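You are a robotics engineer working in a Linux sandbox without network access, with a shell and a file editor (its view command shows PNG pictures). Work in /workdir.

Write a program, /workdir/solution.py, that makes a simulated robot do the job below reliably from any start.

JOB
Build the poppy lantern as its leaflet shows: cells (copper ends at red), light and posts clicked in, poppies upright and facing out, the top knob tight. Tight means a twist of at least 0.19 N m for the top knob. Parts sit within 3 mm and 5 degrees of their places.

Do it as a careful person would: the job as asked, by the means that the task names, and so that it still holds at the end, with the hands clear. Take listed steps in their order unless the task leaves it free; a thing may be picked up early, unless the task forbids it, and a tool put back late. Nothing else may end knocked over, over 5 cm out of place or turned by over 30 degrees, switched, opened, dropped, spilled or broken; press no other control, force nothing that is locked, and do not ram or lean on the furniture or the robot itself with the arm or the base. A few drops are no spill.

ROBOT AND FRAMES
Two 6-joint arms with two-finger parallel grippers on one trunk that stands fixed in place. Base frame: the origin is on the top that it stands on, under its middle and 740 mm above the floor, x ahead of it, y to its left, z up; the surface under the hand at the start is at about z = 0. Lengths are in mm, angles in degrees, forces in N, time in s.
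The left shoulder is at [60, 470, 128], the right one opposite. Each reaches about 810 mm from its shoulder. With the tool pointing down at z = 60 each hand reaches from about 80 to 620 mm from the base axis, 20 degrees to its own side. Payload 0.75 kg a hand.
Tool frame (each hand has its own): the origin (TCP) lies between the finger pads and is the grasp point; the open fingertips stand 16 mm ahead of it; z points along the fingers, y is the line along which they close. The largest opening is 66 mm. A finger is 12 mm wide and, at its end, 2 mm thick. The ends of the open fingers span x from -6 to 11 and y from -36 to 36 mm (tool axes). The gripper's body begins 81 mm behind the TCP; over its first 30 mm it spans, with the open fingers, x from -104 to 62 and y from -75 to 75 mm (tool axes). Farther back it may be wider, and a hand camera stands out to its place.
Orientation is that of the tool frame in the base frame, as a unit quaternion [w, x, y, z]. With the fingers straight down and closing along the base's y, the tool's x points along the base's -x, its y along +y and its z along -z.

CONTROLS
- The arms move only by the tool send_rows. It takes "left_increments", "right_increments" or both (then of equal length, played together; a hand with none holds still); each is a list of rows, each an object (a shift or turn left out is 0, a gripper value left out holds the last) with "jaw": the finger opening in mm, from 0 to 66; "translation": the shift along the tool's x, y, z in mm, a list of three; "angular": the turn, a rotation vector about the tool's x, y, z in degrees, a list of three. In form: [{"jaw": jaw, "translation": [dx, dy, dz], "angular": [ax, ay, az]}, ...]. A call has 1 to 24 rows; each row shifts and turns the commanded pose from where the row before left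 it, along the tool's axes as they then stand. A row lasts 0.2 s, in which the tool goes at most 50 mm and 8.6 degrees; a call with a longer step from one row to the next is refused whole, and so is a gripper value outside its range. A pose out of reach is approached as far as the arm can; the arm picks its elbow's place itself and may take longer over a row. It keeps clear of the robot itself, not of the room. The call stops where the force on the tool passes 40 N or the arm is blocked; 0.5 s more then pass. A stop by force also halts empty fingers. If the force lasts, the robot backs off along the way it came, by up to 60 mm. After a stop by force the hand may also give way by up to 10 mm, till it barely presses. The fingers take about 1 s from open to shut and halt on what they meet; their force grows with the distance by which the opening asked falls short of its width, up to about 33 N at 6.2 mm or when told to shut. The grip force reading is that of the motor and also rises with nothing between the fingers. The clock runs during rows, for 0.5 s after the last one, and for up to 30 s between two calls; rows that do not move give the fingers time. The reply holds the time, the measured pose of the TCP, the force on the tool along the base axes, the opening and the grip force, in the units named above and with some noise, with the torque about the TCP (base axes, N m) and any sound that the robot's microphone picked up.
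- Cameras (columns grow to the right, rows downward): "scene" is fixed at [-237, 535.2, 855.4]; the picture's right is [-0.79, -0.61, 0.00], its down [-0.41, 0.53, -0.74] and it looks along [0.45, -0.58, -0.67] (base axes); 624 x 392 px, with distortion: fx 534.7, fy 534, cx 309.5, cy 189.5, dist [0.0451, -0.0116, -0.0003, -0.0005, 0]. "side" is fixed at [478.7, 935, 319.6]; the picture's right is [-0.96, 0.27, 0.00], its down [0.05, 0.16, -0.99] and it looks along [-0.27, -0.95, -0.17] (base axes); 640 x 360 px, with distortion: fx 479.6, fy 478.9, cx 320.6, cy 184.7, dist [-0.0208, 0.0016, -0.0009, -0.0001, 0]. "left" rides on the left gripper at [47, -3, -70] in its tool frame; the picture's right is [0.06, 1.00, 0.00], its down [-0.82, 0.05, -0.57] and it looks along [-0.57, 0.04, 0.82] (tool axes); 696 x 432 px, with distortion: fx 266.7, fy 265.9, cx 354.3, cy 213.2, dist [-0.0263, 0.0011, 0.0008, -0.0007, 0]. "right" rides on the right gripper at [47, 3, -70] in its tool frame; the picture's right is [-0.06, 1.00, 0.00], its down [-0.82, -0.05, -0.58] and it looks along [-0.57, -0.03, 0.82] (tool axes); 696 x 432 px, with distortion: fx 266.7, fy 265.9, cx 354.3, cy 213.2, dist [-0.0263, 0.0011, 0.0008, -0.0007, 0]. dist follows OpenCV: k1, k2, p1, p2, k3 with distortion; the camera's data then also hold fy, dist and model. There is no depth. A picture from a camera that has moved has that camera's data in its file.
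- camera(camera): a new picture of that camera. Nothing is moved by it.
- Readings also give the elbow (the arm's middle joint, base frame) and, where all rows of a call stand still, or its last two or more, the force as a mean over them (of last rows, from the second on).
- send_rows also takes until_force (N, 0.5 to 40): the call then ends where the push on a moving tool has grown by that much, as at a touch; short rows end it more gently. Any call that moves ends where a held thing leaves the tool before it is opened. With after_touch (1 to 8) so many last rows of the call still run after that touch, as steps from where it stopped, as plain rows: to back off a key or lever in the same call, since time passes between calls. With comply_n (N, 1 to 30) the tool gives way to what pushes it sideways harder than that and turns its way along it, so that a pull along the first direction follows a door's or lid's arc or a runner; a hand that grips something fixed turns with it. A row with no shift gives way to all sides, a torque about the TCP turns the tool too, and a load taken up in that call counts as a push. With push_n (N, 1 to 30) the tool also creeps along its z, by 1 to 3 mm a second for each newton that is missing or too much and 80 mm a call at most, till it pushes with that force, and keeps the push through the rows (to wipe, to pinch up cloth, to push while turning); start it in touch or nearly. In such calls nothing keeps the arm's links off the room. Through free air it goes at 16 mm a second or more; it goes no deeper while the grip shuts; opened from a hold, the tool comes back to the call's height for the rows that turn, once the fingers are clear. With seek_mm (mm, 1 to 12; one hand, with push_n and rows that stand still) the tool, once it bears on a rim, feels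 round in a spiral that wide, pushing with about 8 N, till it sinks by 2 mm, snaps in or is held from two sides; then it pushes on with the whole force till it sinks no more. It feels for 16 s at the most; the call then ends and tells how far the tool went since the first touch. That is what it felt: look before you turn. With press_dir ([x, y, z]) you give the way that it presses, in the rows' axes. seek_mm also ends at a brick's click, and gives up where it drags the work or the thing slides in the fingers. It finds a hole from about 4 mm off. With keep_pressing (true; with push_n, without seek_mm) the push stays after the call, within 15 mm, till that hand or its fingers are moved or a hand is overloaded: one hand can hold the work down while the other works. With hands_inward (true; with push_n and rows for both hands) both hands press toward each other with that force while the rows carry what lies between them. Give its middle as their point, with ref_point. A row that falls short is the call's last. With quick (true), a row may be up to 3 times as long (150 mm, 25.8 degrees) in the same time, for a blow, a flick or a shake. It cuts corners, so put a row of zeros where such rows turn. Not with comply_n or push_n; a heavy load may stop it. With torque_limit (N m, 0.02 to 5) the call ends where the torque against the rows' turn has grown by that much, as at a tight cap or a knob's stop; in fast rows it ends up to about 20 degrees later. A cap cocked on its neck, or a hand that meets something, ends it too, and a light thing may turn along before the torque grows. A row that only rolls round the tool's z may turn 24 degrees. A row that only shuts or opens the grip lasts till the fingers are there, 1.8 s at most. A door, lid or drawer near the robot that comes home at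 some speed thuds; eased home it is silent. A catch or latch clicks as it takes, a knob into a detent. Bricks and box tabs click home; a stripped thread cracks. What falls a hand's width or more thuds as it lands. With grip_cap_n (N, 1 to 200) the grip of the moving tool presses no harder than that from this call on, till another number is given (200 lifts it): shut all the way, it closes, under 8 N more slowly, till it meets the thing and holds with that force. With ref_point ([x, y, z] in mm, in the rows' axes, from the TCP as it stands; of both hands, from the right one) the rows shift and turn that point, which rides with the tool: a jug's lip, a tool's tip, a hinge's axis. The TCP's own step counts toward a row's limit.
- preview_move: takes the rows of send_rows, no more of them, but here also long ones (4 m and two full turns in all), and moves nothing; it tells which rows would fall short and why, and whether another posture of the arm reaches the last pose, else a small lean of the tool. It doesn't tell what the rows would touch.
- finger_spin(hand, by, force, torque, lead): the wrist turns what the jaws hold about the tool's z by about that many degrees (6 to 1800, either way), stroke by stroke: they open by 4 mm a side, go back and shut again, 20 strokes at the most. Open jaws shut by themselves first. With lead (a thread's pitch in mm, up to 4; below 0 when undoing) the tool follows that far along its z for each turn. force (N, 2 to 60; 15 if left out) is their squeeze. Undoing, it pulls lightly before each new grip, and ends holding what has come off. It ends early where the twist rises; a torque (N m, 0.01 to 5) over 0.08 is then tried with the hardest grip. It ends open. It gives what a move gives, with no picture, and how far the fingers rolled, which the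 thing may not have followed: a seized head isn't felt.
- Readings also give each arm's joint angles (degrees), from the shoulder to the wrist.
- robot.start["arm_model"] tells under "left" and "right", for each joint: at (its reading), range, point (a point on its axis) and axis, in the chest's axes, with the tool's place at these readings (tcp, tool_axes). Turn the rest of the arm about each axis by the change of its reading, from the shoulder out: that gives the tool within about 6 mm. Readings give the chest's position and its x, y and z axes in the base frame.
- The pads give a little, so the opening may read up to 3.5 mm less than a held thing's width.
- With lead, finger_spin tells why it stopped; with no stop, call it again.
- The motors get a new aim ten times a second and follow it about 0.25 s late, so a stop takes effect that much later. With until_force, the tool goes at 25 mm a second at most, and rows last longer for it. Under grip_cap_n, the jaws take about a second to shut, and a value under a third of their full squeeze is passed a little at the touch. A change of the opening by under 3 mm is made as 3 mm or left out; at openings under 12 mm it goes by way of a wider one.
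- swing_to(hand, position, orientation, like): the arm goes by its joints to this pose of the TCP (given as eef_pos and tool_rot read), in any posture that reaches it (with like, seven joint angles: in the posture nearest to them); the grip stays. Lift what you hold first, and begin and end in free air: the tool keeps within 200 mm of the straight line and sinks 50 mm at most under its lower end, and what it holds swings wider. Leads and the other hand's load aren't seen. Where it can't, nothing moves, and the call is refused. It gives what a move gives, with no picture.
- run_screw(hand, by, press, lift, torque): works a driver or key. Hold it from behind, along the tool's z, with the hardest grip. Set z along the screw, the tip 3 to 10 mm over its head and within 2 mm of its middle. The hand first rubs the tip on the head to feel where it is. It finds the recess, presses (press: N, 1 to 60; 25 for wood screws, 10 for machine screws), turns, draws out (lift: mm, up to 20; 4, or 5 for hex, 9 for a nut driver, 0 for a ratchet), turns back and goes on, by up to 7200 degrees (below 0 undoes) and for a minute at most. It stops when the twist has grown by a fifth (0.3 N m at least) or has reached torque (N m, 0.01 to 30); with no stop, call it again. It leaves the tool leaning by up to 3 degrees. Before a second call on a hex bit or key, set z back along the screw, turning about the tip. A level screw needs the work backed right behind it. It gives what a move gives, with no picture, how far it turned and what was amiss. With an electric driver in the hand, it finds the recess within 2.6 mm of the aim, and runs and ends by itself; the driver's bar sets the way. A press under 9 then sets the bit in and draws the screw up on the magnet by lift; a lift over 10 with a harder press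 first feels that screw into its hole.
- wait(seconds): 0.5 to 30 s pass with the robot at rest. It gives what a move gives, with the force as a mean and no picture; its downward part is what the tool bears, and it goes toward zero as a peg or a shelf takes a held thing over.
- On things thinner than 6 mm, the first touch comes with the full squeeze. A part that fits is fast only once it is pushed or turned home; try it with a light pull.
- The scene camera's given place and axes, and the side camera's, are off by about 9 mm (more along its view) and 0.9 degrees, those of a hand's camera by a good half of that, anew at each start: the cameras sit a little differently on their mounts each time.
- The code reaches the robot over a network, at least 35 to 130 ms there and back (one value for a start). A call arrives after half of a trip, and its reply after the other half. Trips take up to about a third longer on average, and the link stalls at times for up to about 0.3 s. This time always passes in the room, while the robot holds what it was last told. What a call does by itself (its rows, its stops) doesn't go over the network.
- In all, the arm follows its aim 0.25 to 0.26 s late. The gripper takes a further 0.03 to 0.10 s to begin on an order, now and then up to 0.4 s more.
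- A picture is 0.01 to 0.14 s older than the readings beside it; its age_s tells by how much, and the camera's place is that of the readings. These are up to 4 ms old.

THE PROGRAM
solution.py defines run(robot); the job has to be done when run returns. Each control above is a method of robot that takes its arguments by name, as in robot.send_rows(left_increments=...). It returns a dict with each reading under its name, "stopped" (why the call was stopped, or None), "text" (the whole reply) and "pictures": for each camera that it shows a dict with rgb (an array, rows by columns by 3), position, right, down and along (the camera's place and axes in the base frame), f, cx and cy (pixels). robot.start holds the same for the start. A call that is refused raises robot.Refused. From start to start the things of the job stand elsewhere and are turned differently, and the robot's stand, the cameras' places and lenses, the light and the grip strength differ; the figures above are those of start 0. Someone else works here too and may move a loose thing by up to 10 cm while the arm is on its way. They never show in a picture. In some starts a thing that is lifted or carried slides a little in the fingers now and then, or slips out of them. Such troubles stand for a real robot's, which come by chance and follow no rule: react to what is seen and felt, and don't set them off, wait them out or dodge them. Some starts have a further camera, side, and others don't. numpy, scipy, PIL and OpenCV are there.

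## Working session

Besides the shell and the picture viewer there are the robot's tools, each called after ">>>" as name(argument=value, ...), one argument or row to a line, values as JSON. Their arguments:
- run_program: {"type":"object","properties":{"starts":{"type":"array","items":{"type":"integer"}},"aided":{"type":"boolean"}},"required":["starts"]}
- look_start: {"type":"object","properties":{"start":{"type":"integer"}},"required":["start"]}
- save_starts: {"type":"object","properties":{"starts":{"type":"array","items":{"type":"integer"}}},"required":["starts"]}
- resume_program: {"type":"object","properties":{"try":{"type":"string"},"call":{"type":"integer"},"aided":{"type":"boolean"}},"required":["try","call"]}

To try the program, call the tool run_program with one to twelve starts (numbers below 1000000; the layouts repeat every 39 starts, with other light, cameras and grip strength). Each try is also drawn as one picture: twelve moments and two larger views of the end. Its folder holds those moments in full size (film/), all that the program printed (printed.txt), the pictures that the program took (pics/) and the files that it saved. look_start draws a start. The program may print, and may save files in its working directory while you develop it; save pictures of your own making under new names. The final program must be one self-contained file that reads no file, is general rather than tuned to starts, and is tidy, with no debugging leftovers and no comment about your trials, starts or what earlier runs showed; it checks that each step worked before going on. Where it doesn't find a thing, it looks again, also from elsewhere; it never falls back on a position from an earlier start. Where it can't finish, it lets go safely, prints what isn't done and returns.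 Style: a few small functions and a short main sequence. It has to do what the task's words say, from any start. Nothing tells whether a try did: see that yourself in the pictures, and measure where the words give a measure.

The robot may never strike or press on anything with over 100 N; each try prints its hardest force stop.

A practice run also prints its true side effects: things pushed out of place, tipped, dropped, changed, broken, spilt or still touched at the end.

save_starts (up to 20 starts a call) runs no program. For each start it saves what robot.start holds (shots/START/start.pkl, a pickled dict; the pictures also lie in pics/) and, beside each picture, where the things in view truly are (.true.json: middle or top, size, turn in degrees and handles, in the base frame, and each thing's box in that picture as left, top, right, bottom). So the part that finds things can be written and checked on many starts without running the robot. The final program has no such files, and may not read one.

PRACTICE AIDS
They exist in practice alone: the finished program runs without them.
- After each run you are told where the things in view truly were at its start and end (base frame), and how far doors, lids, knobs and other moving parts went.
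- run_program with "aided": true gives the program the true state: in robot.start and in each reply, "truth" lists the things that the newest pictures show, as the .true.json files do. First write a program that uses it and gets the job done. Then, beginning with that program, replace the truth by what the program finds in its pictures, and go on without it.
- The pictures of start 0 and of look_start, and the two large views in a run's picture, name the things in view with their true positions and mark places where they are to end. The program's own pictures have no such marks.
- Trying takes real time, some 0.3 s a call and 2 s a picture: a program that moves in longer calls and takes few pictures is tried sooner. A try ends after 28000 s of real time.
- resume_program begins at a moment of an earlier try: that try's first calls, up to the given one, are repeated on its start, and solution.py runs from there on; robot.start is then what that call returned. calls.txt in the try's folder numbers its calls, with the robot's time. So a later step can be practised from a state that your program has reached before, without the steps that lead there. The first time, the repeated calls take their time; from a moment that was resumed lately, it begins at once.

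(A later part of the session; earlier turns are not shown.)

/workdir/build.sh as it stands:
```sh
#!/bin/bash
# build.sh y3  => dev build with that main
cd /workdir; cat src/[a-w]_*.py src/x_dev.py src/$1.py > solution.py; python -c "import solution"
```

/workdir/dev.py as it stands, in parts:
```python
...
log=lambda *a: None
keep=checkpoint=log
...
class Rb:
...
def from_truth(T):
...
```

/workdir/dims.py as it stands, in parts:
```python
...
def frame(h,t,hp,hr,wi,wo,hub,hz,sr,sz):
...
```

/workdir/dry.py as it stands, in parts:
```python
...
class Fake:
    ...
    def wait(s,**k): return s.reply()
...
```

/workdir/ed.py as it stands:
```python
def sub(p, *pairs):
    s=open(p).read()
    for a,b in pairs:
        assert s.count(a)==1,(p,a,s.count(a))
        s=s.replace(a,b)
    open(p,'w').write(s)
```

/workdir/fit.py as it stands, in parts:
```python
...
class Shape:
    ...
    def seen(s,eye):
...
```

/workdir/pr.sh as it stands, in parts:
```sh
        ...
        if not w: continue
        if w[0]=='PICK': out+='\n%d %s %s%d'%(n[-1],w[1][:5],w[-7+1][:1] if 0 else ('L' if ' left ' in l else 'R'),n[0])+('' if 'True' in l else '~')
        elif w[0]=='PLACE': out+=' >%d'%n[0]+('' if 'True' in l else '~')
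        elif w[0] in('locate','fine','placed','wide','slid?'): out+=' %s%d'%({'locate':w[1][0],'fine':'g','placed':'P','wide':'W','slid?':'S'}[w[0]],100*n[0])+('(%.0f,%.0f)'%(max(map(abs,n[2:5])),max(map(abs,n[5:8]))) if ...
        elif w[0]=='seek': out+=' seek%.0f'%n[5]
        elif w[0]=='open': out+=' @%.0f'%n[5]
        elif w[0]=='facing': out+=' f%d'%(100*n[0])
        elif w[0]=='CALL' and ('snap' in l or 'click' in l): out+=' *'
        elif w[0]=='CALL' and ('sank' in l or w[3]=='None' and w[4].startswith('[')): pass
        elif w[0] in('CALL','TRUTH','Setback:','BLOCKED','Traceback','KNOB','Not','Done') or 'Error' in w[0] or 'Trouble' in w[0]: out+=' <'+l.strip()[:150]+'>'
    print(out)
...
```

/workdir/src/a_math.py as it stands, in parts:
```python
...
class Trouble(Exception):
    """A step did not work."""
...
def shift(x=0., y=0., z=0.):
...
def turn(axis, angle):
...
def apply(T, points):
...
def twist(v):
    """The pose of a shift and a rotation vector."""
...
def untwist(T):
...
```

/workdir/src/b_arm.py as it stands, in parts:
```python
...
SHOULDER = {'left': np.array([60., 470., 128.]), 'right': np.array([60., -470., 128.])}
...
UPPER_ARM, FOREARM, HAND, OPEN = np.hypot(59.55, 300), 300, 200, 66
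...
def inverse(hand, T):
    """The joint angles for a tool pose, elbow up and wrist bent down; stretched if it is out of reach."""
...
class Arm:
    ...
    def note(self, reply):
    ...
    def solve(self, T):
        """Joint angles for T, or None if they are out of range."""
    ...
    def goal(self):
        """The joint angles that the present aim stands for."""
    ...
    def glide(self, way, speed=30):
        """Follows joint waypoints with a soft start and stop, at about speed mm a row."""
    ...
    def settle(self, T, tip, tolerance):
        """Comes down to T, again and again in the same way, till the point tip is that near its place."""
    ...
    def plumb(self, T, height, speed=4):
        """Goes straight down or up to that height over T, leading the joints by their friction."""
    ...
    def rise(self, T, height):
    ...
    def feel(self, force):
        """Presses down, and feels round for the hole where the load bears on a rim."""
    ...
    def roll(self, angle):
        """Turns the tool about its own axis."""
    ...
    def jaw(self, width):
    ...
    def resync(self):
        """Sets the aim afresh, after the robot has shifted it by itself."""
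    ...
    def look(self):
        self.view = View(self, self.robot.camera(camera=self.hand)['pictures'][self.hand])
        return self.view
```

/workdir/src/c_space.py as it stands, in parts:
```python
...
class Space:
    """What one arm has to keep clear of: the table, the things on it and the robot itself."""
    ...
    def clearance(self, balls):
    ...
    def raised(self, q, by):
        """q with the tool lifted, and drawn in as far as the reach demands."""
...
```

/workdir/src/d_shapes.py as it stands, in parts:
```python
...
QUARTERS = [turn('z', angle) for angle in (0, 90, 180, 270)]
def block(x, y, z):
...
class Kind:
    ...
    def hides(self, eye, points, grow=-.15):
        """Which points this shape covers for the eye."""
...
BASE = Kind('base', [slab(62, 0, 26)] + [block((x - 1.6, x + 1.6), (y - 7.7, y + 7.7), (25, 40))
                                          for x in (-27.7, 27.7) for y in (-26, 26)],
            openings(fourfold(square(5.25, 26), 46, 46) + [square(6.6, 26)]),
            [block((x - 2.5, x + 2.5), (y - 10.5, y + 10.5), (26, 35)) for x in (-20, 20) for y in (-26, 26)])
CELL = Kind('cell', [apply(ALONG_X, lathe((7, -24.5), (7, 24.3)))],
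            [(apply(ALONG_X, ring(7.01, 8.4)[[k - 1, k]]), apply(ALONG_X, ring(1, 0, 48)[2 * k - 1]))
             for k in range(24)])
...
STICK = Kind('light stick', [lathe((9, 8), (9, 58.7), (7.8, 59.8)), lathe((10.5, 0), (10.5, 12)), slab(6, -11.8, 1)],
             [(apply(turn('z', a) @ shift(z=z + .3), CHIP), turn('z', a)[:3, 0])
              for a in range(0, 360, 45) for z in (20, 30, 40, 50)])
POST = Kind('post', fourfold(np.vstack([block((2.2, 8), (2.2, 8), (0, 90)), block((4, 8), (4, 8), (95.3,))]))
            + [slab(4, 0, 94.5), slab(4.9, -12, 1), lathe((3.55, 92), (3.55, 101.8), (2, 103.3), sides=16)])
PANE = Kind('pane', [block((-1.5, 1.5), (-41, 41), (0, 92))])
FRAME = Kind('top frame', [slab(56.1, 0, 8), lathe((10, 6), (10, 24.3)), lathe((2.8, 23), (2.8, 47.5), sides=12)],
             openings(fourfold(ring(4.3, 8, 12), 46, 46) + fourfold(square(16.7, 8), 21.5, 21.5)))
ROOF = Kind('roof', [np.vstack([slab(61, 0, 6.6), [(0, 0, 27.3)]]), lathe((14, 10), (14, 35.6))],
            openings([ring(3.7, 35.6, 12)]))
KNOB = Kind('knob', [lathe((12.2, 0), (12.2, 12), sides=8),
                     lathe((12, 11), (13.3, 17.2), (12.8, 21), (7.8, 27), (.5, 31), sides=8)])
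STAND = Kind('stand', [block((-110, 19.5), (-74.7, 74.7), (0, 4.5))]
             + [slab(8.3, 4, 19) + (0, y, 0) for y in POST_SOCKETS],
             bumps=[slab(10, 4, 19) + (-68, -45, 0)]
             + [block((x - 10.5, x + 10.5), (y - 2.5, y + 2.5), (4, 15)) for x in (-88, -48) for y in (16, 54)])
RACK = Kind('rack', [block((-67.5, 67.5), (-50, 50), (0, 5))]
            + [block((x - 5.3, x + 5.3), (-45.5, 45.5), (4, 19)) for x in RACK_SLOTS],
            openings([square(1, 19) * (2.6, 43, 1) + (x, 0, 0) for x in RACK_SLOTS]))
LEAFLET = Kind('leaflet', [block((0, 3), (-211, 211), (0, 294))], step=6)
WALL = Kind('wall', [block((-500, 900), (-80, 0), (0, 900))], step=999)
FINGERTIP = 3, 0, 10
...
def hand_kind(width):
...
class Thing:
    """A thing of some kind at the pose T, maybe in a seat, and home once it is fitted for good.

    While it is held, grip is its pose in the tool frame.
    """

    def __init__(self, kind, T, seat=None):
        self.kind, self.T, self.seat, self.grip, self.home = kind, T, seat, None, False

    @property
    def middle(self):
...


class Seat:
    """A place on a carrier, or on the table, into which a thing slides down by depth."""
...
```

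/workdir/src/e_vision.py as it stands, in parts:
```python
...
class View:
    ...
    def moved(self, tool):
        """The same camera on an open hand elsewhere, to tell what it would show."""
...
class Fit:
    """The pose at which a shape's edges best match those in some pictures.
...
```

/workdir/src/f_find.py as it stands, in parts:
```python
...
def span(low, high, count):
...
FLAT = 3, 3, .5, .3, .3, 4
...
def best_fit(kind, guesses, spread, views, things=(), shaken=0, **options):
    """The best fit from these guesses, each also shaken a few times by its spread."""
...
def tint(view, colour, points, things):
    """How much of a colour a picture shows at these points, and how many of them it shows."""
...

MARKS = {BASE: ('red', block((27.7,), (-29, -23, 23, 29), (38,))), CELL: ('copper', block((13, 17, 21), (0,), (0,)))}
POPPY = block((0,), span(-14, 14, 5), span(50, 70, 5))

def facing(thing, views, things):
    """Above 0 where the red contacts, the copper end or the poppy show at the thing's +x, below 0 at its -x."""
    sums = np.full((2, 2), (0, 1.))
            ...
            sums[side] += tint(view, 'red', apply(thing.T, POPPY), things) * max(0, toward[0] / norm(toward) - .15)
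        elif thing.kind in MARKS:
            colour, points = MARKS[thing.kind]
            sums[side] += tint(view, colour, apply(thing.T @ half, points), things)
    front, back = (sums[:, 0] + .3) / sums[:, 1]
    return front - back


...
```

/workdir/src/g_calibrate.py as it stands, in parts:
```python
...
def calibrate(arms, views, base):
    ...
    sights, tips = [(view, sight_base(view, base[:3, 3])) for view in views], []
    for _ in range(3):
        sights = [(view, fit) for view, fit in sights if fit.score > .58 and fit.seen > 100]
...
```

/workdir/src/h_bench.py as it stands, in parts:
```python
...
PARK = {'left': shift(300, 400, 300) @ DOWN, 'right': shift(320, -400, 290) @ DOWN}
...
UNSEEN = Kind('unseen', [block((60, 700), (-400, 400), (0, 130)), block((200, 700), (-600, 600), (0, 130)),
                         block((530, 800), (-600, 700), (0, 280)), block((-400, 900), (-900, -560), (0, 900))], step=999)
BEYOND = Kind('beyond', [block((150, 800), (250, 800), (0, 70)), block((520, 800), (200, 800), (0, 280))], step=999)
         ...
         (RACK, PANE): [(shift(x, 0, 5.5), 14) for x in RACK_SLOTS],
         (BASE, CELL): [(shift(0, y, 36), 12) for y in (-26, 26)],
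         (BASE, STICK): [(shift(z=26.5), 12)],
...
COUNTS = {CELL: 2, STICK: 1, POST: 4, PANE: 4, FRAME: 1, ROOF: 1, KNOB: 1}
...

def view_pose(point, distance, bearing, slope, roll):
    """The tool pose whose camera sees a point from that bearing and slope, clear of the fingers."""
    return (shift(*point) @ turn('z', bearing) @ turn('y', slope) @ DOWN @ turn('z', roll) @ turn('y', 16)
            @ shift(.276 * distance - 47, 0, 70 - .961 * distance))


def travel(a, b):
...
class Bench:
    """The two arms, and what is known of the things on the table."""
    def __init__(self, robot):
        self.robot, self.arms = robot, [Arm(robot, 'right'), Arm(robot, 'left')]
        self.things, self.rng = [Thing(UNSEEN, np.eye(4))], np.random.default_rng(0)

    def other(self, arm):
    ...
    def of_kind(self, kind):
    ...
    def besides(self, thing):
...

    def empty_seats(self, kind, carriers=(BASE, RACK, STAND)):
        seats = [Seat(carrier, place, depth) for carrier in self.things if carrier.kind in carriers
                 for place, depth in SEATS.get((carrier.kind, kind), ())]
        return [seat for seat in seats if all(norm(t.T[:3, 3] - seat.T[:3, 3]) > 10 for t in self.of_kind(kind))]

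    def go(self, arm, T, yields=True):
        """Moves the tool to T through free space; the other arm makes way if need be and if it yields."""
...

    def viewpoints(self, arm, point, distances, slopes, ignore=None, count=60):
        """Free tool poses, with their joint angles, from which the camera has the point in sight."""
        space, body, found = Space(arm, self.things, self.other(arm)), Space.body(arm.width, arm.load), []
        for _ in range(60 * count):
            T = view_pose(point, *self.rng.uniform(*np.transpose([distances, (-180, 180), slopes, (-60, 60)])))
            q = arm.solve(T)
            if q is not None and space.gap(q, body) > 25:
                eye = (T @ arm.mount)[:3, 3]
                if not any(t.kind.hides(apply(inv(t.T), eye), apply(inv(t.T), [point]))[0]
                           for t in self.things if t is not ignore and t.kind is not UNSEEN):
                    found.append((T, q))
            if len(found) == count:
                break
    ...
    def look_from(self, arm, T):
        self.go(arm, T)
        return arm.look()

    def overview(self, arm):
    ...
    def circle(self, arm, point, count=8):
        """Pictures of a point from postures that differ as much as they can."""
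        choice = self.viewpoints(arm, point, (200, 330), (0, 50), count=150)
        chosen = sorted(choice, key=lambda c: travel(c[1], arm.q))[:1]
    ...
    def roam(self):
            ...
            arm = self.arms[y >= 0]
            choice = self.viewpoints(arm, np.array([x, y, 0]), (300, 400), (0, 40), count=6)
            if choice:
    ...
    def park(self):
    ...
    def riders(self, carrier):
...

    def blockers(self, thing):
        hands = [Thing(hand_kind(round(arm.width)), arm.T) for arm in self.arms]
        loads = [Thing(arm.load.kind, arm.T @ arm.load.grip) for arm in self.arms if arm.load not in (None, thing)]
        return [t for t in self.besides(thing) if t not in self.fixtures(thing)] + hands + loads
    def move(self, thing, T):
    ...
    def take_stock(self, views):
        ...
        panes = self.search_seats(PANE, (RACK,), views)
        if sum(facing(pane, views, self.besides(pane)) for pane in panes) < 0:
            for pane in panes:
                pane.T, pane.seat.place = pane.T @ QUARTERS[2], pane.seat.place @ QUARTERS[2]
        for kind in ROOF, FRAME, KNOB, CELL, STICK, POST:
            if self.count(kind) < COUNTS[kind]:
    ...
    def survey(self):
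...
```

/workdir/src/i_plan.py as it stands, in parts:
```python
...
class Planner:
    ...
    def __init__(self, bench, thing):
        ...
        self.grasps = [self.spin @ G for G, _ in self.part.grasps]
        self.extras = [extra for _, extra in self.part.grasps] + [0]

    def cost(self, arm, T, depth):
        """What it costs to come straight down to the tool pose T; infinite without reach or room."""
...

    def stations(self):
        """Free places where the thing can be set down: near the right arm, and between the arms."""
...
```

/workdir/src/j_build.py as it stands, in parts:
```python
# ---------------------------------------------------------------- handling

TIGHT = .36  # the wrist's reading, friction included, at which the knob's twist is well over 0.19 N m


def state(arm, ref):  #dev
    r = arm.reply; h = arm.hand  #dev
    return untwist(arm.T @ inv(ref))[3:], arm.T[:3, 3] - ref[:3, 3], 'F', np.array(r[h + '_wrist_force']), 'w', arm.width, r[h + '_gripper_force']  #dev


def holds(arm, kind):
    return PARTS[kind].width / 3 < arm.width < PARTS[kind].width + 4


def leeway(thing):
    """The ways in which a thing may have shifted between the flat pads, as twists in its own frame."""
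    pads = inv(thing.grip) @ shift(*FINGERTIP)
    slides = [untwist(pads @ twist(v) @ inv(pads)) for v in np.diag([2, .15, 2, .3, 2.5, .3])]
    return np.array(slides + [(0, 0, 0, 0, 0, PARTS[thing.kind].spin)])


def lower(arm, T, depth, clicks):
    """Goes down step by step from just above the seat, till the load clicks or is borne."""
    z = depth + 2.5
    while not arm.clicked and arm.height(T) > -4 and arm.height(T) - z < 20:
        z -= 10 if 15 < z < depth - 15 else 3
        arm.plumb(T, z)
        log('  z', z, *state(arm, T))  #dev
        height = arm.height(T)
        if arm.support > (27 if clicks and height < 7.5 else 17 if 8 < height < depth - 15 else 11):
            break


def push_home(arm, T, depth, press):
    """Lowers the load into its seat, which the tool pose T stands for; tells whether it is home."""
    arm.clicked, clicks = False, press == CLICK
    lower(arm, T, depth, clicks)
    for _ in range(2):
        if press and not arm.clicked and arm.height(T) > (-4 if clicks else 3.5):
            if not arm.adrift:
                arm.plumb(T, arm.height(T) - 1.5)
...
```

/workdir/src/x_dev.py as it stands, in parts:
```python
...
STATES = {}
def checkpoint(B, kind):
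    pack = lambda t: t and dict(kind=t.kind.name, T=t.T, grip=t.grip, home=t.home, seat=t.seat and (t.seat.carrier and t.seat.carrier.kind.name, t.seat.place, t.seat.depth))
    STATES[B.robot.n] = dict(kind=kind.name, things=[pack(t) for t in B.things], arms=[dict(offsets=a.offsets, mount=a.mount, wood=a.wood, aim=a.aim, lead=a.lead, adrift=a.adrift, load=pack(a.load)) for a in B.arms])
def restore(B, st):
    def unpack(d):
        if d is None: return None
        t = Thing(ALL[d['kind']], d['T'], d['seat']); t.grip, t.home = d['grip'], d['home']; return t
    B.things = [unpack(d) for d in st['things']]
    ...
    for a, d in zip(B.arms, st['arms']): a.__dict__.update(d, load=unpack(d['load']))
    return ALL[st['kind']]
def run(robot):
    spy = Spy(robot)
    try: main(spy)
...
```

```bash
cd /workdir; python - <<'E'
from ed import sub
sub('src/g_calibrate.py',("for _ in range(3):","for _ in range(2):"))
sub('src/d_shapes.py',
('''    While it is held, grip is its pose in the tool frame.
''','''    While it is held, grip is its pose in the tool frame. front sums up how surely the pictures show it
    the right way round; tries counts the failed attempts to fit it.
'''),
('''        self.kind, self.T, self.seat, self.grip, self.home = kind, T, seat, None, False
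''','''        self.kind, self.T, self.seat, self.grip = kind, T, seat, None
        self.home, self.front, self.tries = False, 0, 0

    def orient(self, evidence):
        """Turns the thing round if, with this evidence, its front seems to be at the back."""
        self.front += evidence
        if self.front < 0:
            self.front, self.T = -self.front, self.T @ QUARTERS[2]
            if self.seat:
                self.seat.place = self.seat.place @ QUARTERS[2]
            if self.grip is not None:
                self.grip = self.grip @ QUARTERS[2]
'''))
sub('src/f_find.py',
('''MARKS = {BASE: ('red', block((27.7,), (-29, -23, 23, 29), (38,))), CELL: ('copper', block((13, 17, 21), (0,), (0,)))}
POPPY =''','''COPPER = block((13, 17, 21), (0,), (0,))
POPPY ='''),
("Above 0 where the red contacts, the copper end or the poppy show at the thing's +x, below 0 at its -x.","Above 0 where a cell's copper end or a pane's poppy shows at its +x, below 0 at its -x."),
('''        elif thing.kind in MARKS:
            colour, points = MARKS[thing.kind]
            sums[side] += tint(view, colour, apply(thing.T @ half, points), things)
''','''        elif thing.kind is CELL:
            sums[side] += tint(view, 'copper', apply(thing.T @ half, COPPER), things)
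'''))
sub('src/h_bench.py',
("(BASE, CELL): [(shift(0, y, 36), 12) for y in (-26, 26)],","(BASE, CELL): [(shift(0, y, 36) @ turn('y', -7), 15) for y in (-26, 26)],"),
('''def view_pose(point, distance, bearing, slope, roll):
    """The tool pose whose camera sees a point from that bearing and slope, clear of the fingers."""
    return (shift(*point) @ turn('z', bearing) @ turn('y', slope) @ DOWN @ turn('z', roll) @ turn('y', 16)
            @ shift(.276 * distance - 47, 0, 70 - .961 * distance))
''','''def view_pose(point, distance, bearing, slope, roll, aside):
    """The tool pose whose camera sees a point from that bearing and slope, so many degrees aside of the tool's z."""
    return (shift(*point) @ turn('z', bearing) @ turn('y', slope) @ DOWN @ turn('z', roll) @ shift(z=-distance)
            @ turn('y', aside) @ shift(-47, 0, 70))
'''),
('''    def empty_seats(self, kind, carriers=(BASE, RACK, STAND)):
''','''    def empty_seats(self, kind, carriers, apart_from=None):
'''),
('''        return [seat for seat in seats if all(norm(t.T[:3, 3] - seat.T[:3, 3]) > 10 for t in self.of_kind(kind))]
''','''        taken = [t.T[:3, 3] for t in self.of_kind(kind) if t is not apart_from]
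        return [seat for seat in seats if all(norm(place - seat.T[:3, 3]) > 10 for place in taken)]
'''),
('''    def viewpoints(self, arm, point, distances, slopes, ignore=None, count=60):
        """Free tool poses, with their joint angles, from which the camera has the point in sight."""
        space, body, found = Space(arm, self.things, self.other(arm)), Space.body(arm.width, arm.load), []
        for _ in range(60 * count):
            T = view_pose(point, *self.rng.uniform(*np.transpose([distances, (-180, 180), slopes, (-60, 60)])))
            q = arm.solve(T)
            if q is not None and space.gap(q, body) > 25:
                eye = (T @ arm.mount)[:3, 3]
                if not any(t.kind.hides(apply(inv(t.T), eye), apply(inv(t.T), [point]))[0]
                           for t in self.things if t is not ignore and t.kind is not UNSEEN):
                    found.append((T, q))
''','''    def viewpoints(self, arm, point, count, distances, slopes, asides=(16, 16)):
        """Free tool poses, with their joint angles, from which the camera has the point in sight."""
        space, found = Space(arm, self.things, self.other(arm)), []
        body = Space.body(arm.width if arm.load else OPEN, arm.load)
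        for _ in range(100 * count):
            T = view_pose(point, *self.rng.uniform(*np.transpose([distances, (-180, 180), slopes, (-60, 60), asides])))
            q = arm.solve(T)
            if q is not None and space.gap(q, body) > 25:
                eye = (T @ arm.mount)[:3, 3]
                if not any(t.kind.hides(apply(inv(t.T), eye), apply(inv(t.T), [point]))[0]
                           for t in self.things if t.kind is not UNSEEN):
                    found.append((T, q))
'''),
('''        self.go(arm, T)
        return arm.look()
''','''        self.go(arm, T)
        return arm.peek()
'''),
("self.viewpoints(arm, point, (200, 330), (0, 50), count=150)","self.viewpoints(arm, point, 150, (200, 330), (0, 50))"),
("self.viewpoints(arm, np.array([x, y, 0]), (300, 400), (0, 40), count=6)","self.viewpoints(arm, np.array([x, y, 0]), 6, (300, 400), (0, 40))"),
('''        if sum(facing(pane, views, self.besides(pane)) for pane in panes) < 0:
            for pane in panes:
                pane.T, pane.seat.place = pane.T @ QUARTERS[2], pane.seat.place @ QUARTERS[2]
''','''        poppies = [facing(pane, views, self.besides(pane)) for pane in panes]
        for pane, poppy in zip(panes, poppies):
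            pane.orient(poppy + np.mean(poppies))
'''),
('''        self.things, self.rng = [Thing(UNSEEN, np.eye(4))], np.random.default_rng(0)
''','''        self.things, self.rng, self.setbacks = [Thing(UNSEEN, np.eye(4))], np.random.default_rng(0), 0
'''))
sub('src/b_arm.py',
('''        return self.view
''','''        return self.view

    def peek(self):
        """A picture with empty fingers opened out of the way."""
        if not self.load and self.width < OPEN - 3:
            self.jaw(OPEN)
        return self.look()
'''))
s=open('src/i_plan.py').read()
s=s[:s.index("    def stations(self):")]+'''    def stations(self, drop):
        """Free places where the thing can be set down, or let go from that height: near each arm and between them."""
        kind, space = self.thing.kind, self.spaces[self.bench.arms[0]]
        seats = self.bench.empty_seats(kind, (BASE, RACK) if kind is PANE else (STAND,))
        if kind is PANE:
            return seats + [Seat(seat.carrier, seat.place @ QUARTERS[2], seat.depth) for seat in seats]
        spots, radius = block(span(130, 450, 17), span(-380, 160, 28), (drop,)), max(norm(kind.half[:2]), kind.half[2])
        room = np.array([space.clearance(np.array([[x, y, 5, radius]])) for x, y, _ in spots])
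        chosen = {np.argmax(np.minimum(room, 45) - norm(spots - (x, y, 0), axis=1) / 6)
                  for x, y in ((230, -120), (330, -280), (200, 20))}
        return seats + [Seat(None, shift(*spots[k]) @ rest @ inv(self.spin), 10)
                        for k in chosen if room[k] > 8 for rest in self.part.rests]

    def endings(self, seat, holds):
        """The options at a final seat; the knob has to be held along its axis to be turned."""
        upright = [h for h in holds if self.thing.kind is not KNOB or self.grasps[h[1]][2, 2] < -.99]
        return self.options(seat.T, seat.depth, upright)

    def detours(self, here, seats, drop):
        """The moves to a station, with what it costs to go on from there."""
        finish, moves = {}, []
        for seat in seats:
            for h, (cost, _) in self.endings(seat, self.holds).items():
                finish[h] = min(1.5 * cost, finish.get(h, np.inf))
        useful = sorted(here, key=lambda h: here[h][0])[:12] + sorted(finish, key=finish.get)[:20]
        for seat in self.stations(drop):
            there = self.options(seat.T, seat.depth, dict.fromkeys(useful))
            onward = min((there[h][0] + finish[h] for h in there if h in finish),
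                         default=30 + norm(seat.T[:2, 3] - (250, -170)) / 20)
            moves += [(here[h][0] + there[h][0] + 4 + onward, h, seat, there[h][1]) for h in there if h in here]
        return moves

    def plan(self, seats):
        """The next move toward one of the seats: the arm, its grasp, where to, and the twin to put there.

        After setbacks the choice is varied; after every third failed try the thing is grasped anew.
        """
        thing, held = self.thing, self.thing.grip is not None
        if held:
            here = {(arm, len(self.grasps)): (0, np.eye(4)) for arm in self.bench.arms if arm.load is thing}
            self.grasps.append(inv(thing.grip))
        else:
            here = self.options(thing.T, thing.seat.depth if thing.seat else 0, self.holds)
        penalty = 1000 * (thing.tries % 4 == 3)
        moves = [(here[h][0] + 1.5 * cost + penalty, h, seat, twin)
                 for seat in seats for h, (cost, twin) in self.endings(seat, here).items()]
        if min((move[0] for move in moves), default=np.inf) > (14 if held else 10):
            drops = (0, 10, 20) if held and not moves else (0,)
            moves += next(filter(None, (self.detours(here, seats, drop) for drop in drops)), [])
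        if not moves:
            raise Trouble(f'no grasp takes the {thing.kind.name} on')
        variety = min(5, thing.tries + self.bench.setbacks)
        cost, (arm, k), seat, twin = min(moves, key=lambda move: move[0] + variety * self.bench.rng.random())
        self.total = cost  #dev
        return arm, here[arm, k][1] @ self.grasps[k], seat, twin


'''
s=s.replace('''        self.extras = [extra for _, extra in self.part.grasps] + [0]
''','''        self.extras = [extra for _, extra in self.part.grasps] + [0]
        self.holds = list(itertools.product(bench.arms, range(len(self.grasps))))
''')
open('src/i_plan.py','w').write(s)
open('src/j_build.py','w').write('''# ---------------------------------------------------------------- handling

TIGHT = .36  # the wrist's reading, friction included, at which the knob's twist is well over 0.19 N m
SLIDES = [shift(*FINGERTIP) @ shift(x, 0, z) @ turn('y', angle) @ inv(shift(*FINGERTIP))
          for x, z, angle in block((-9, -3, 3, 9), (-10, -4, 2, 8, 14), range(-45, 46, 9))]


def state(arm, ref):  #dev
    r = arm.reply; h = arm.hand  #dev
    return untwist(arm.T @ inv(ref))[3:], arm.T[:3, 3] - ref[:3, 3], 'F', np.array(r[h + '_wrist_force']), 'w', arm.width, r[h + '_gripper_force']  #dev


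def holds(arm, kind):
    return PARTS[kind].width / 3 < arm.width < PARTS[kind].width + 4


def apart(a, b, distance, angle):
    step = untwist(inv(a) @ b)
    return norm(step[:3]) > distance or norm(step[3:]) > angle


def leeway(thing):
    """The ways in which a thing may have shifted between the flat pads, as twists in its own frame."""
    pads = inv(thing.grip) @ shift(*FINGERTIP)
    slides = [untwist(pads @ twist(v) @ inv(pads)) for v in np.diag([2, .2, 2, .3, 2.5, .3])]
    return np.array(slides + [(0, 0, 0, 0, 0, PARTS[thing.kind].spin)])


def fit_grip(thing, views, blockers):
    """The fit of a held thing, which may have slid far in the fingers; the hand's own picture is the last."""
    kind, tool, ways = thing.kind, views[-1].tool, leeway(thing)
    guesses = [tool @ thing.grip @ turn('z', spin) for spin in ((-15, 0, 15) if kind is STICK else (0,))]
    fit = best_fit(kind, guesses, ways, views, blockers, shaken=4, slack=.15)
    log('  grip', fit.score, fit.seen, untwist(inv(tool @ thing.grip) @ fit.T))  #dev
    if fit.score < .6 or len(views) > 1:
        rough = [Fit(kind, tool @ slide @ thing.grip, 1.5 * ways, views, blockers, (10,), .15) for slide in SLIDES]
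        rough = sorted(rough, key=lambda fit: -fit.merit)[:12]
        wide = best_fit(kind, [fit.T for fit in rough], ways, views, blockers, shaken=1, slack=.15)
        if wide.merit > 1.1 * fit.merit: log('  slid?', wide.score, wide.seen, untwist(inv(tool @ thing.grip) @ wide.T))  #dev
        fit = wide if wide.merit > 1.1 * fit.merit else fit
    return Fit(kind, fit.T, np.full(6, .6), views, blockers, (2.5, 2.5), .15)


def hook_cell(arm, T, copper):
    """Dips the cell's blue end in and draws it to its contact, so that the copper end clears its own.

    copper is the level direction of the copper end; returns the tool pose to go down to.
    """
    arm.plumb(shift(*copper) @ T, 10)
    along = 1
    for _ in range(3):
        gap = (arm.T - T)[:3, 3] @ copper + 1
        if gap > 0:
            along -= min(3, gap + .7)
            arm.plumb(shift(*along * copper) @ T, 10)
        log('  hook', gap, along, *state(arm, T))  #dev
    return shift(*along * copper) @ T


def lower(arm, T, start, clicks=False):
    """Goes down step by step from that height over the tool pose T, till the load clicks or is borne."""
    z, arm.clicked = start, False
    while not arm.clicked and arm.height(T) > (-4 if clicks else -9) and arm.height(T) - z < 20:
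        z -= 10 if 15 < z < start - 17 else 3
        arm.plumb(T, z)
        log('  z', z, *state(arm, T))  #dev
        height = arm.height(T)
        if arm.support > (27 if clicks and height < 7.5 else 17 if 8 < height < start - 17 else 11):
            break


def push_home(arm, T, start, press):
    """Lowers the load into its seat, which the tool pose T stands for; tells whether it got there."""
    clicks = press == CLICK
    lower(arm, T, start, clicks)
    for _ in range(2):
        if press and not arm.clicked and arm.height(T) > (-4 if clicks else 3.5):
            if not arm.adrift:
                arm.plumb(T, arm.height(T) - 1.5)
            arm.feel(press)
            log('  seek', *state(arm, T))  #dev
    if not arm.adrift:
        arm.plumb(T, arm.height(T) - 1)
    return arm.clicked if clicks else -9 < arm.height(T) < 3.5


def twist_tight(arm):
    """Turns the held knob down its stud, stroke by stroke, till it is tight."""
    for _ in range(16):
        while arm.q[5] < 128:
            arm.roll(22 if arm.torque < .13 else 4)
            if arm.torque > .1: log('  roll', arm.q[5], arm.goal[5] - arm.q[5], arm.torque, arm.width, arm.support)  #dev
            if arm.torque >= TIGHT:
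                arm.roll(-2)
                return
        arm.jaw(PARTS[KNOB].opening)
        arm.roll(-270)
        arm.jaw(0)
        log('  stroke', arm.T[:3, 3], arm.width, arm.support)  #dev
        if not holds(arm, KNOB):
            raise Trouble('the knob has come off its stud')
    raise Trouble('the knob does not get tight')


class Builder(Bench):
    """Takes parts to their seats."""
    last, tight = None, False

    def see(self, thing, views, scale=1.):
        if not self.locate(thing, views, scale):
            keep('lost', views, [thing])  #dev
            if thing.kind in COUNTS and not thing.home:
                self.things.remove(thing)
            raise Trouble(f'the {thing.kind.name} is not where it was')

    def grasp(self, arm, thing, G):
        """Shuts the fingers on a thing and returns the tool's pose; None if it lies too differently for the grasp G."""
        part, before = PARTS[thing.kind], thing.T
        G = inv(topside(thing)) @ G
        arm.jaw(part.opening)
        self.go(arm, shift(z=HOVER) @ thing.T @ topside(thing) @ G)
        views = [arm.look()]
        if thing.seat and thing.seat.carrier:
            self.locate(thing.seat.carrier, views)
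        self.see(thing, views)
        if thing.kind in (CELL, PANE): log('  facing', facing(thing, views, self.besides(thing)))  #dev
        thing.orient(facing(thing, views, self.besides(thing)))
        if apart(before, thing.T, 12, 25 if thing.kind is STICK else 15):
            return None
        arm.settle(shift(z=part.dip) @ thing.T @ topside(thing) @ G, FINGERTIP, .8)
        self.see(thing, views + [arm.look()], .5)
        keep('pick', views + [arm.view], [thing])  #dev
        T = thing.T @ topside(thing) @ G
        arm.plumb(T, 0, 5)
        log('  down', *state(arm, T))  #dev
        arm.jaw(0)
        log('  shut', *state(arm, T))  #dev
        if not holds(arm, thing.kind):
            raise Trouble(f'the fingers missed the {thing.kind.name}')
        return T

    def pick(self, arm, thing, G):
        T = self.grasp(arm, thing, G)
        if T is not None:
            self.things.remove(thing)
            centred = T @ twist(untwist(inv(T) @ arm.T) * (1, 0, 1, 0, 1, 0))
            depth = thing.seat.depth if thing.seat else 0
            arm.load, thing.grip, thing.seat = thing, inv(centred) @ thing.T, None
            arm.rise(T, depth + 30)
            log('  up', *state(arm, shift(z=depth + 30) @ T))  #dev
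            self.check_grip(arm, [arm.look()])

    def check_grip(self, arm, views):
        """Finds how the load sits in the hand, whose own picture is the last; tells whether it was seen."""
        thing = arm.load
        if not holds(arm, thing.kind):
            raise Trouble(f'the {thing.kind.name} has slipped out')
        fit = fit_grip(thing, views, self.blockers(thing))
        log('  fine', fit.score, fit.seen, untwist(inv(views[-1].tool @ thing.grip) @ fit.T))  #dev
        if fit.score > .55:
            thing.T, thing.grip = fit.T, inv(arm.T) @ fit.T
            if thing.kind in (CELL, PANE): log('  facing', facing(thing, views, self.blockers(thing)))  #dev
            thing.orient(facing(thing, views, self.blockers(thing)))
        keep('grip', views, [Thing(thing.kind, fit.T)])  #dev
        return fit.score > .55

    def watch(self, arm, seat):
        """The other arm's picture of the load and its seat, from where it tells most, if that arm gets near enough."""
        other, load = self.other(arm), arm.load
        subjects = [(load.kind, arm.T @ load.grip, leeway(load), self.blockers(load, other)),
                    (self.shape(seat.carrier), seat.carrier.T, FLAT, self.blockers(seat.carrier, other))]

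        def worth(T, q):
            of_load, of_carrier = (other.view.moved(T).worth(*subject) for subject in subjects)
            return 2 * of_load + of_carrier - travel(q, other.q) / 100

        choice = self.viewpoints(other, apply(seat.T, (0, 0, seat.depth + 24)), 50, (190, 330), (40, 80), (10, 35))
        for T, _ in sorted(choice, key=lambda c: -worth(*c))[:4]:
            if self.go(other, T, yields=False):
                return [other.peek()]
        return []

    def sight(self, arm, seat):
        """Measures the seat's carrier and the load in the same pictures; tells whether the load was seen."""
        carrier = seat.carrier
        views = self.watch(arm, seat) + [arm.look()]
        keep('sight', views, [carrier, *self.riders(carrier)])  #dev
        self.see(carrier, views)
        shape, blockers = self.shape(carrier), self.blockers(carrier)
        for view in views:
            fit = Fit(shape, carrier.T, (.7, .7, .7, .25, .25, .25), [view], blockers, (4, 2.5), .01)
            log('  anchor', view.arm.hand, fit.score, fit.seen, untwist(inv(carrier.T) @ fit.T))  #dev
            if fit.score > .5:
                view.T, view.tool = carrier.T @ inv(fit.T) @ view.T, carrier.T @ inv(fit.T) @ view.tool
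        return self.check_grip(arm, views)

    def insert(self, arm, seat, twin):
        """Tries to put the load into a seat on a carrier; returns the tool's pose there, or None."""
        thing, planned = arm.load, seat.T @ twin @ inv(arm.load.grip)
        if not self.sight(arm, seat) or apart(planned, seat.T @ twin @ inv(thing.grip), 12, 6):
            log('REPLAN')  #dev
            return None
        T = shift(*self.rng.uniform(-.8, .8, 2) * min(1, thing.tries)) @ seat.T @ twin @ inv(thing.grip)
        start, copper = seat.depth + 2.5, seat.T[:3, 0] * (1, 1, 0) * (thing.kind is CELL)
        arm.settle(shift(*copper + start * UP) @ T, apply(thing.grip, (0, 0, thing.kind.bottom)), .4)
        if thing.kind is CELL:
            T, start = hook_cell(arm, T, copper), 10
        if push_home(arm, T, start, PARTS[thing.kind].press * (seat.carrier.kind is BASE)):
            return T
        if thing.kind is KNOB and arm.height(T) < 8:  # lifting it off the stud would lift the roof
            return T
        log('BLOCKED')  #dev
        keep('blocked', [self.other(arm).look(), arm.look()], [Thing(thing.kind, arm.T @ thing.grip), seat.carrier])  #dev
        arm.rise(T, seat.depth + 25)
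        return None

    def set_down(self, arm, seat, twin):
        T = seat.T @ twin @ inv(arm.load.grip)
        arm.settle(shift(z=seat.depth) @ T, FINGERTIP, 2)
        lower(arm, T, seat.depth)
        return T

    def let_go(self, arm, T, width):
        arm.jaw(width)
        log('  open', *state(arm, T))  #dev
        arm.rise(T @ turn('z', arm.q[5] - inverse(arm.hand, T)[5]), HOVER)

    def place(self, arm, seat, twin):
        """Tries to put the load into a seat; tells whether it has let go of it there."""
        thing = arm.load
        self.go(arm, shift(z=seat.depth + 25) @ seat.T @ twin @ inv(thing.grip))
        T = (self.insert if seat.carrier else self.set_down)(arm, seat, twin)
        if T is None:
            thing.tries += 1
            return False
        arm.load, thing.grip, thing.T, thing.seat, thing.tries = None, None, seat.T, seat, 0
        self.things.append(thing)
        self.let_go(arm, T, PARTS[thing.kind].opening)
        return True

    def sits(self, arm, thing):
        """Tells by new pictures whether a part that has no click lies right in its seat."""
        views = [self.other(arm).look(), arm.look()]
        self.locate(thing.seat.carrier, views)
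        if not self.locate(thing, views):
            self.see(thing, self.circle(arm, thing.T[:3, 3] + 100 * UP, 3))
        log('  placed', 1, 1, untwist(inv(thing.seat.T) @ thing.T))  #dev
        keep('placed', views, [thing, *self.of_kind(BASE)])  #dev
        return thing.kind is KNOB or not apart(thing.seat.T, thing.T, 3.5, 4)

    def advance(self, kind):
        """Moves one part of a kind on: into the lantern, or to a place where it can be grasped better."""
        held = [arm.load for arm in self.arms if arm.load]
        loose = sorted((t for t in self.of_kind(kind) if not t.home), key=lambda t: norm(t.middle - SHOULDER['right']))
        if not held + loose:
            raise Trouble(f'a {kind.name} was not found')
        self.last = thing = min(held + loose, key=lambda t: t is not self.last and t not in held)
        seats = self.empty_seats(kind, (BASE,), thing)
        arm, G, seat, twin = Planner(self, thing).plan(seats)
        if not held:
            log('PICK', thing.kind.name, arm.hand, 'lean', np.degrees(np.arccos(-(thing.T @ G)[2, 2])), seat in seats, 'call', self.robot.n)  #dev
            self.pick(arm, thing, G)
        elif log('PLACE lean', np.degrees(np.arccos(-(seat.T @ twin @ inv(thing.grip))[2, 2])), seat in seats, 'call', self.robot.n): pass  #dev
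        elif self.place(arm, seat, twin) and seat in seats:
            thing.home = PARTS[kind].press == CLICK or self.sits(arm, thing)
            thing.T = seat.T if thing.home else thing.T

    def tighten(self):
        """Grasps the knob on its stud along its axis and turns it tight."""
        knob, = self.of_kind(KNOB)
        planner = Planner(self, knob)
        options = planner.endings(knob.seat, planner.holds)
        if not options:
            raise Trouble('no grasp takes the knob')
        (arm, k), (_, twin) = min(options.items(), key=lambda option: option[1][0])
        log('PICK', 'tighten', arm.hand, 'lean', 0, True, 'call', self.robot.n)  #dev
        self.go(self.other(arm), PARK[self.other(arm).hand], yields=False)
        T = self.grasp(arm, knob, twin @ planner.grasps[k])
        if T is not None:
            twist_tight(arm)
            self.tight = True
            self.let_go(arm, T, PARTS[KNOB].opening)

    def back_off(self):
        """Opens the hands that have no load, and lifts both."""
        for arm in self.arms:
            arm.note(self.robot.wait(seconds=1))
            arm.load = arm.load if arm.load and holds(arm, arm.load.kind) else None
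            if not arm.load and arm.width < 35:
                arm.jaw(arm.width + 11)
            if arm.T[2, 3] < 220:
                arm.glide([Space(arm, self.things).raised(arm.q, 50)], 8)
            if arm.adrift:
                arm.resync()

    def persist(self, step, done, limit):
        """Repeats a step till it is done; after a setback, first finds out how things stand."""
        unsure, self.setbacks = False, 0
        for _ in range(limit):
            try:
                if unsure:
                    self.back_off()
                    self.rescan()
                    unsure = False
                if done():
                    return
                checkpoint(self)  #dev
                step()
            except (Trouble, self.robot.Refused) as trouble:
                print(f'Setback: {trouble}.')
                unsure, self.setbacks = True, self.setbacks + 1
                if self.setbacks > 6:
                    break
        raise Trouble('too many tries have failed')

    def missing(self, kind):
        return COUNTS[kind] - sum(t.home for t in self.of_kind(kind))

    def fit_all(self, kind):
        self.persist(lambda: self.advance(kind), lambda: not self.missing(kind), 8 * COUNTS[kind] + 24)

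    def put_away(self):
        """Sets down what a hand still holds."""
        for arm in self.arms:
            if arm.load:
                self.place(arm, *Planner(self, arm.load).plan([])[2:])


def run(robot):
    builder = Builder(robot)
    try:
        builder.survey()
        for kind in COUNTS:
            builder.fit_all(kind)
        builder.persist(builder.tighten, lambda: builder.tight, 8)
    except (Trouble, robot.Refused) as trouble:
        print(f'Giving up: {trouble}.')
    try:
        builder.persist(builder.put_away, lambda: not any(arm.load for arm in builder.arms), 6)
        builder.park()
    except (Trouble, robot.Refused) as trouble:
        print(f'The hands may not be clear: {trouble}.')
    undone = [f'{builder.missing(kind)} {kind.name} not fitted' for kind in COUNTS if builder.missing(kind)]
    undone += [] if builder.tight else ['knob not tight']
    print('Not done: ' + ', '.join(undone) + '.' if undone else 'Done: the lantern is built.')
''')
sub('src/h_bench.py',
('''    def blockers(self, thing):
        hands = [Thing(hand_kind(round(arm.width)), arm.T) for arm in self.arms]
''','''    def blockers(self, thing, viewer=None):
        """What may hide a thing."""
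        hands = [Thing(hand_kind(round(arm.width)), arm.T) for arm in self.arms if arm is not viewer]
'''))
sub('src/x_dev.py',
("def checkpoint(B, kind):","def checkpoint(B):"),
("dict(kind=kind.name, things","dict(things"),
("home=t.home, seat","home=t.home, front=t.front, tries=t.tries, seat"),
("t.grip, t.home = d['grip'], d['home']; return t","t.grip, t.home, t.front, t.tries = d['grip'], d['home'], d.get('front', .5), d.get('tries', 0); return t"),
("    return ALL[st['kind']]\n","    for a in B.arms: a.look()\n"),
("def run(robot):\n","job = run\ndef run(robot):\n"))
open('src/y4.py','w').write("main = job\n")
E
./build.sh y4 && echo ok; cat > t28.py <<'E'
from dev import *
import sys
for k in map(int,sys.argv[1:]):
    st=pickle.load(open(f'shots/{k}/start.pkl','rb')); B=Bench(Rb(st)); B.things=from_truth({str(i):[t] for i,t in enumerate(true_things(k)) if "centre" in t})+[Thing(WALL,shift(y=-580)),Thing(BEYOND,np.eye(4))]
    xm=max(t.middle[0]+(65 if t.kind in(ROOF,FRAME) else 15) for t in B.things if t.kind in(ROOF,FRAME,KNOB)); 
    B.things.append(Thing(LEAFLET,shift(max(490,xm+5),-80)@turn('y',25)))
    for t in B.of_kind(PANE):
        if t.T[0,0]>0: t.T=t.T@QUARTERS[2]
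    for t in B.of_kind(CELL):
        if t.T[2,3]>8: t.T[2,3]=max(t.T[2,3],14)
    out=[]; t0=time.time()
    for kind in CELL,STICK,POST,PANE,FRAME,ROOF,KNOB:
        loose=B.of_kind(kind); o=[]
        for n in range(12):
            if not loose: break
            t=min(loose,key=lambda t:(t.seat is None,norm(t.T[:3,3]-SHOULDER['right']))); seats=B.empty_seats(kind,(BASE,),t)
            P=Planner(B,t)
            try: arm,G,seat,twin=P.plan(seats)
            except Trouble: o.append('XXX'); loose.remove(t); B.things.remove(t); B.things.append(Thing(kind,seats[0].T)); continue
            t.T=seat.T; t.seat=seat; fin=seat in seats
            if P.total>13 or not fin: o.append(f"{arm.hand[0]}{'' if fin else '>'}{P.total:.0f}")
            if fin: loose.remove(t)
        if o: out+=[kind.name.split()[-1],*o]
    print(k,' '.join(out),end=' | ',flush=True)
E
export OMP_NUM_THREADS=1; (python t28.py $(seq 0 19) > v/o1.txt 2>&1 &  python t28.py $(seq 20 38) > v/o2.txt 2>&1; wait); cat v/o1.txt v/o2.txt
```

```text
ok
0 knob l>4 | 1 cell r>7 stick r>10 | 2 knob l>4 | 3  | 4 knob r>5 | 5  | 6  | 7 stick r14 pane l>8 knob r>5 | 8  | 9 stick r>40 pane l>7 knob r>5 | 10 pane l>7 knob r>8 | 11 knob r>7 | 12 knob l>4 | 13  | 14 knob l>7 | 15  | 16 knob l>4 | 17 knob r>17 | 18  | 19 knob l>5 | 20 knob r>5 | 21 knob l>4 | 22 knob l>5 | 23 stick r>10 | 24 knob l>5 | 25 stick r>40 knob r>5 | 26 knob l>4 | 27 knob r>9 | 28 knob r>6 | 29 knob l>5 | 30 pane l>5 | 31 pane l>6 knob r>5 | 32 stick r>43 knob l>5 | 33 knob l>4 | 34 knob l>4 | 35 pane l>5 knob r>5 | 36 knob l>5 | 37 stick r>40 r15 knob l>5 | 38  | 
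```

```bash
cd /workdir; python - <<'E'
from ed import sub
sub('src/i_plan.py',
('''    def endings(self, seat, holds):
        """The options at a final seat; the knob has to be held along its axis to be turned."""
        upright = [h for h in holds if self.thing.kind is not KNOB or self.grasps[h[1]][2, 2] < -.99]
        return self.options(seat.T, seat.depth, upright)

''',''),
("self.endings(seat, self.holds).items()","self.options(seat.T, seat.depth, self.holds).items()"),
("self.endings(seat, here).items()","self.options(seat.T, seat.depth, here).items()"))
sub('src/j_build.py',
('''        options = planner.endings(knob.seat, planner.holds)
''','''        options = planner.options(knob.T, 0, [(arm, k) for arm, k in planner.holds if planner.grasps[k][2, 2] < -.99])
'''),
("self.circle(arm, thing.T[:3, 3] + 100 * UP, 3)","self.circle(arm, thing.middle + (thing.kind.half[2] + 5) * UP, 3)"),
(".raised(arm.q, 50)], 8)",".raised(arm.q, 110 if arm.load else 50)], 8)"))
s=open('pr.sh').read()
s=s.replace("elif w[0]=='facing': out+=' f%d'%(100*n[0])","elif w[0]=='facing': out+=' f%d'%(100*n[0]) if n[0]<.1 else ''\n        elif w[0]=='stroke': out+='.'\n        elif w[0]=='roll' and n[2]>.3: out+=' M%.2f'%n[2]")
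s=s.replace("'BLOCKED',","'BLOCKED','REPLAN','Giving','The',")
s=s.replace("elif w[0] in('locate','fine','placed','wide','slid?'):","elif w[0] in('locate','fine','placed') and n[0]>.62 and max(map(abs,n[2:5]))<2.5 and max(map(abs,n[5:8]))<4: pass\n        elif w[0] in('locate','fine','placed','wide','slid?'):")
s=s.replace("if w[0]=='PICK': out+='\\n%d","if w[0]=='PICK': out+=' |%d")
open('pr.sh','w').write(s)
E
./build.sh y4
```

```text
(no output)
```

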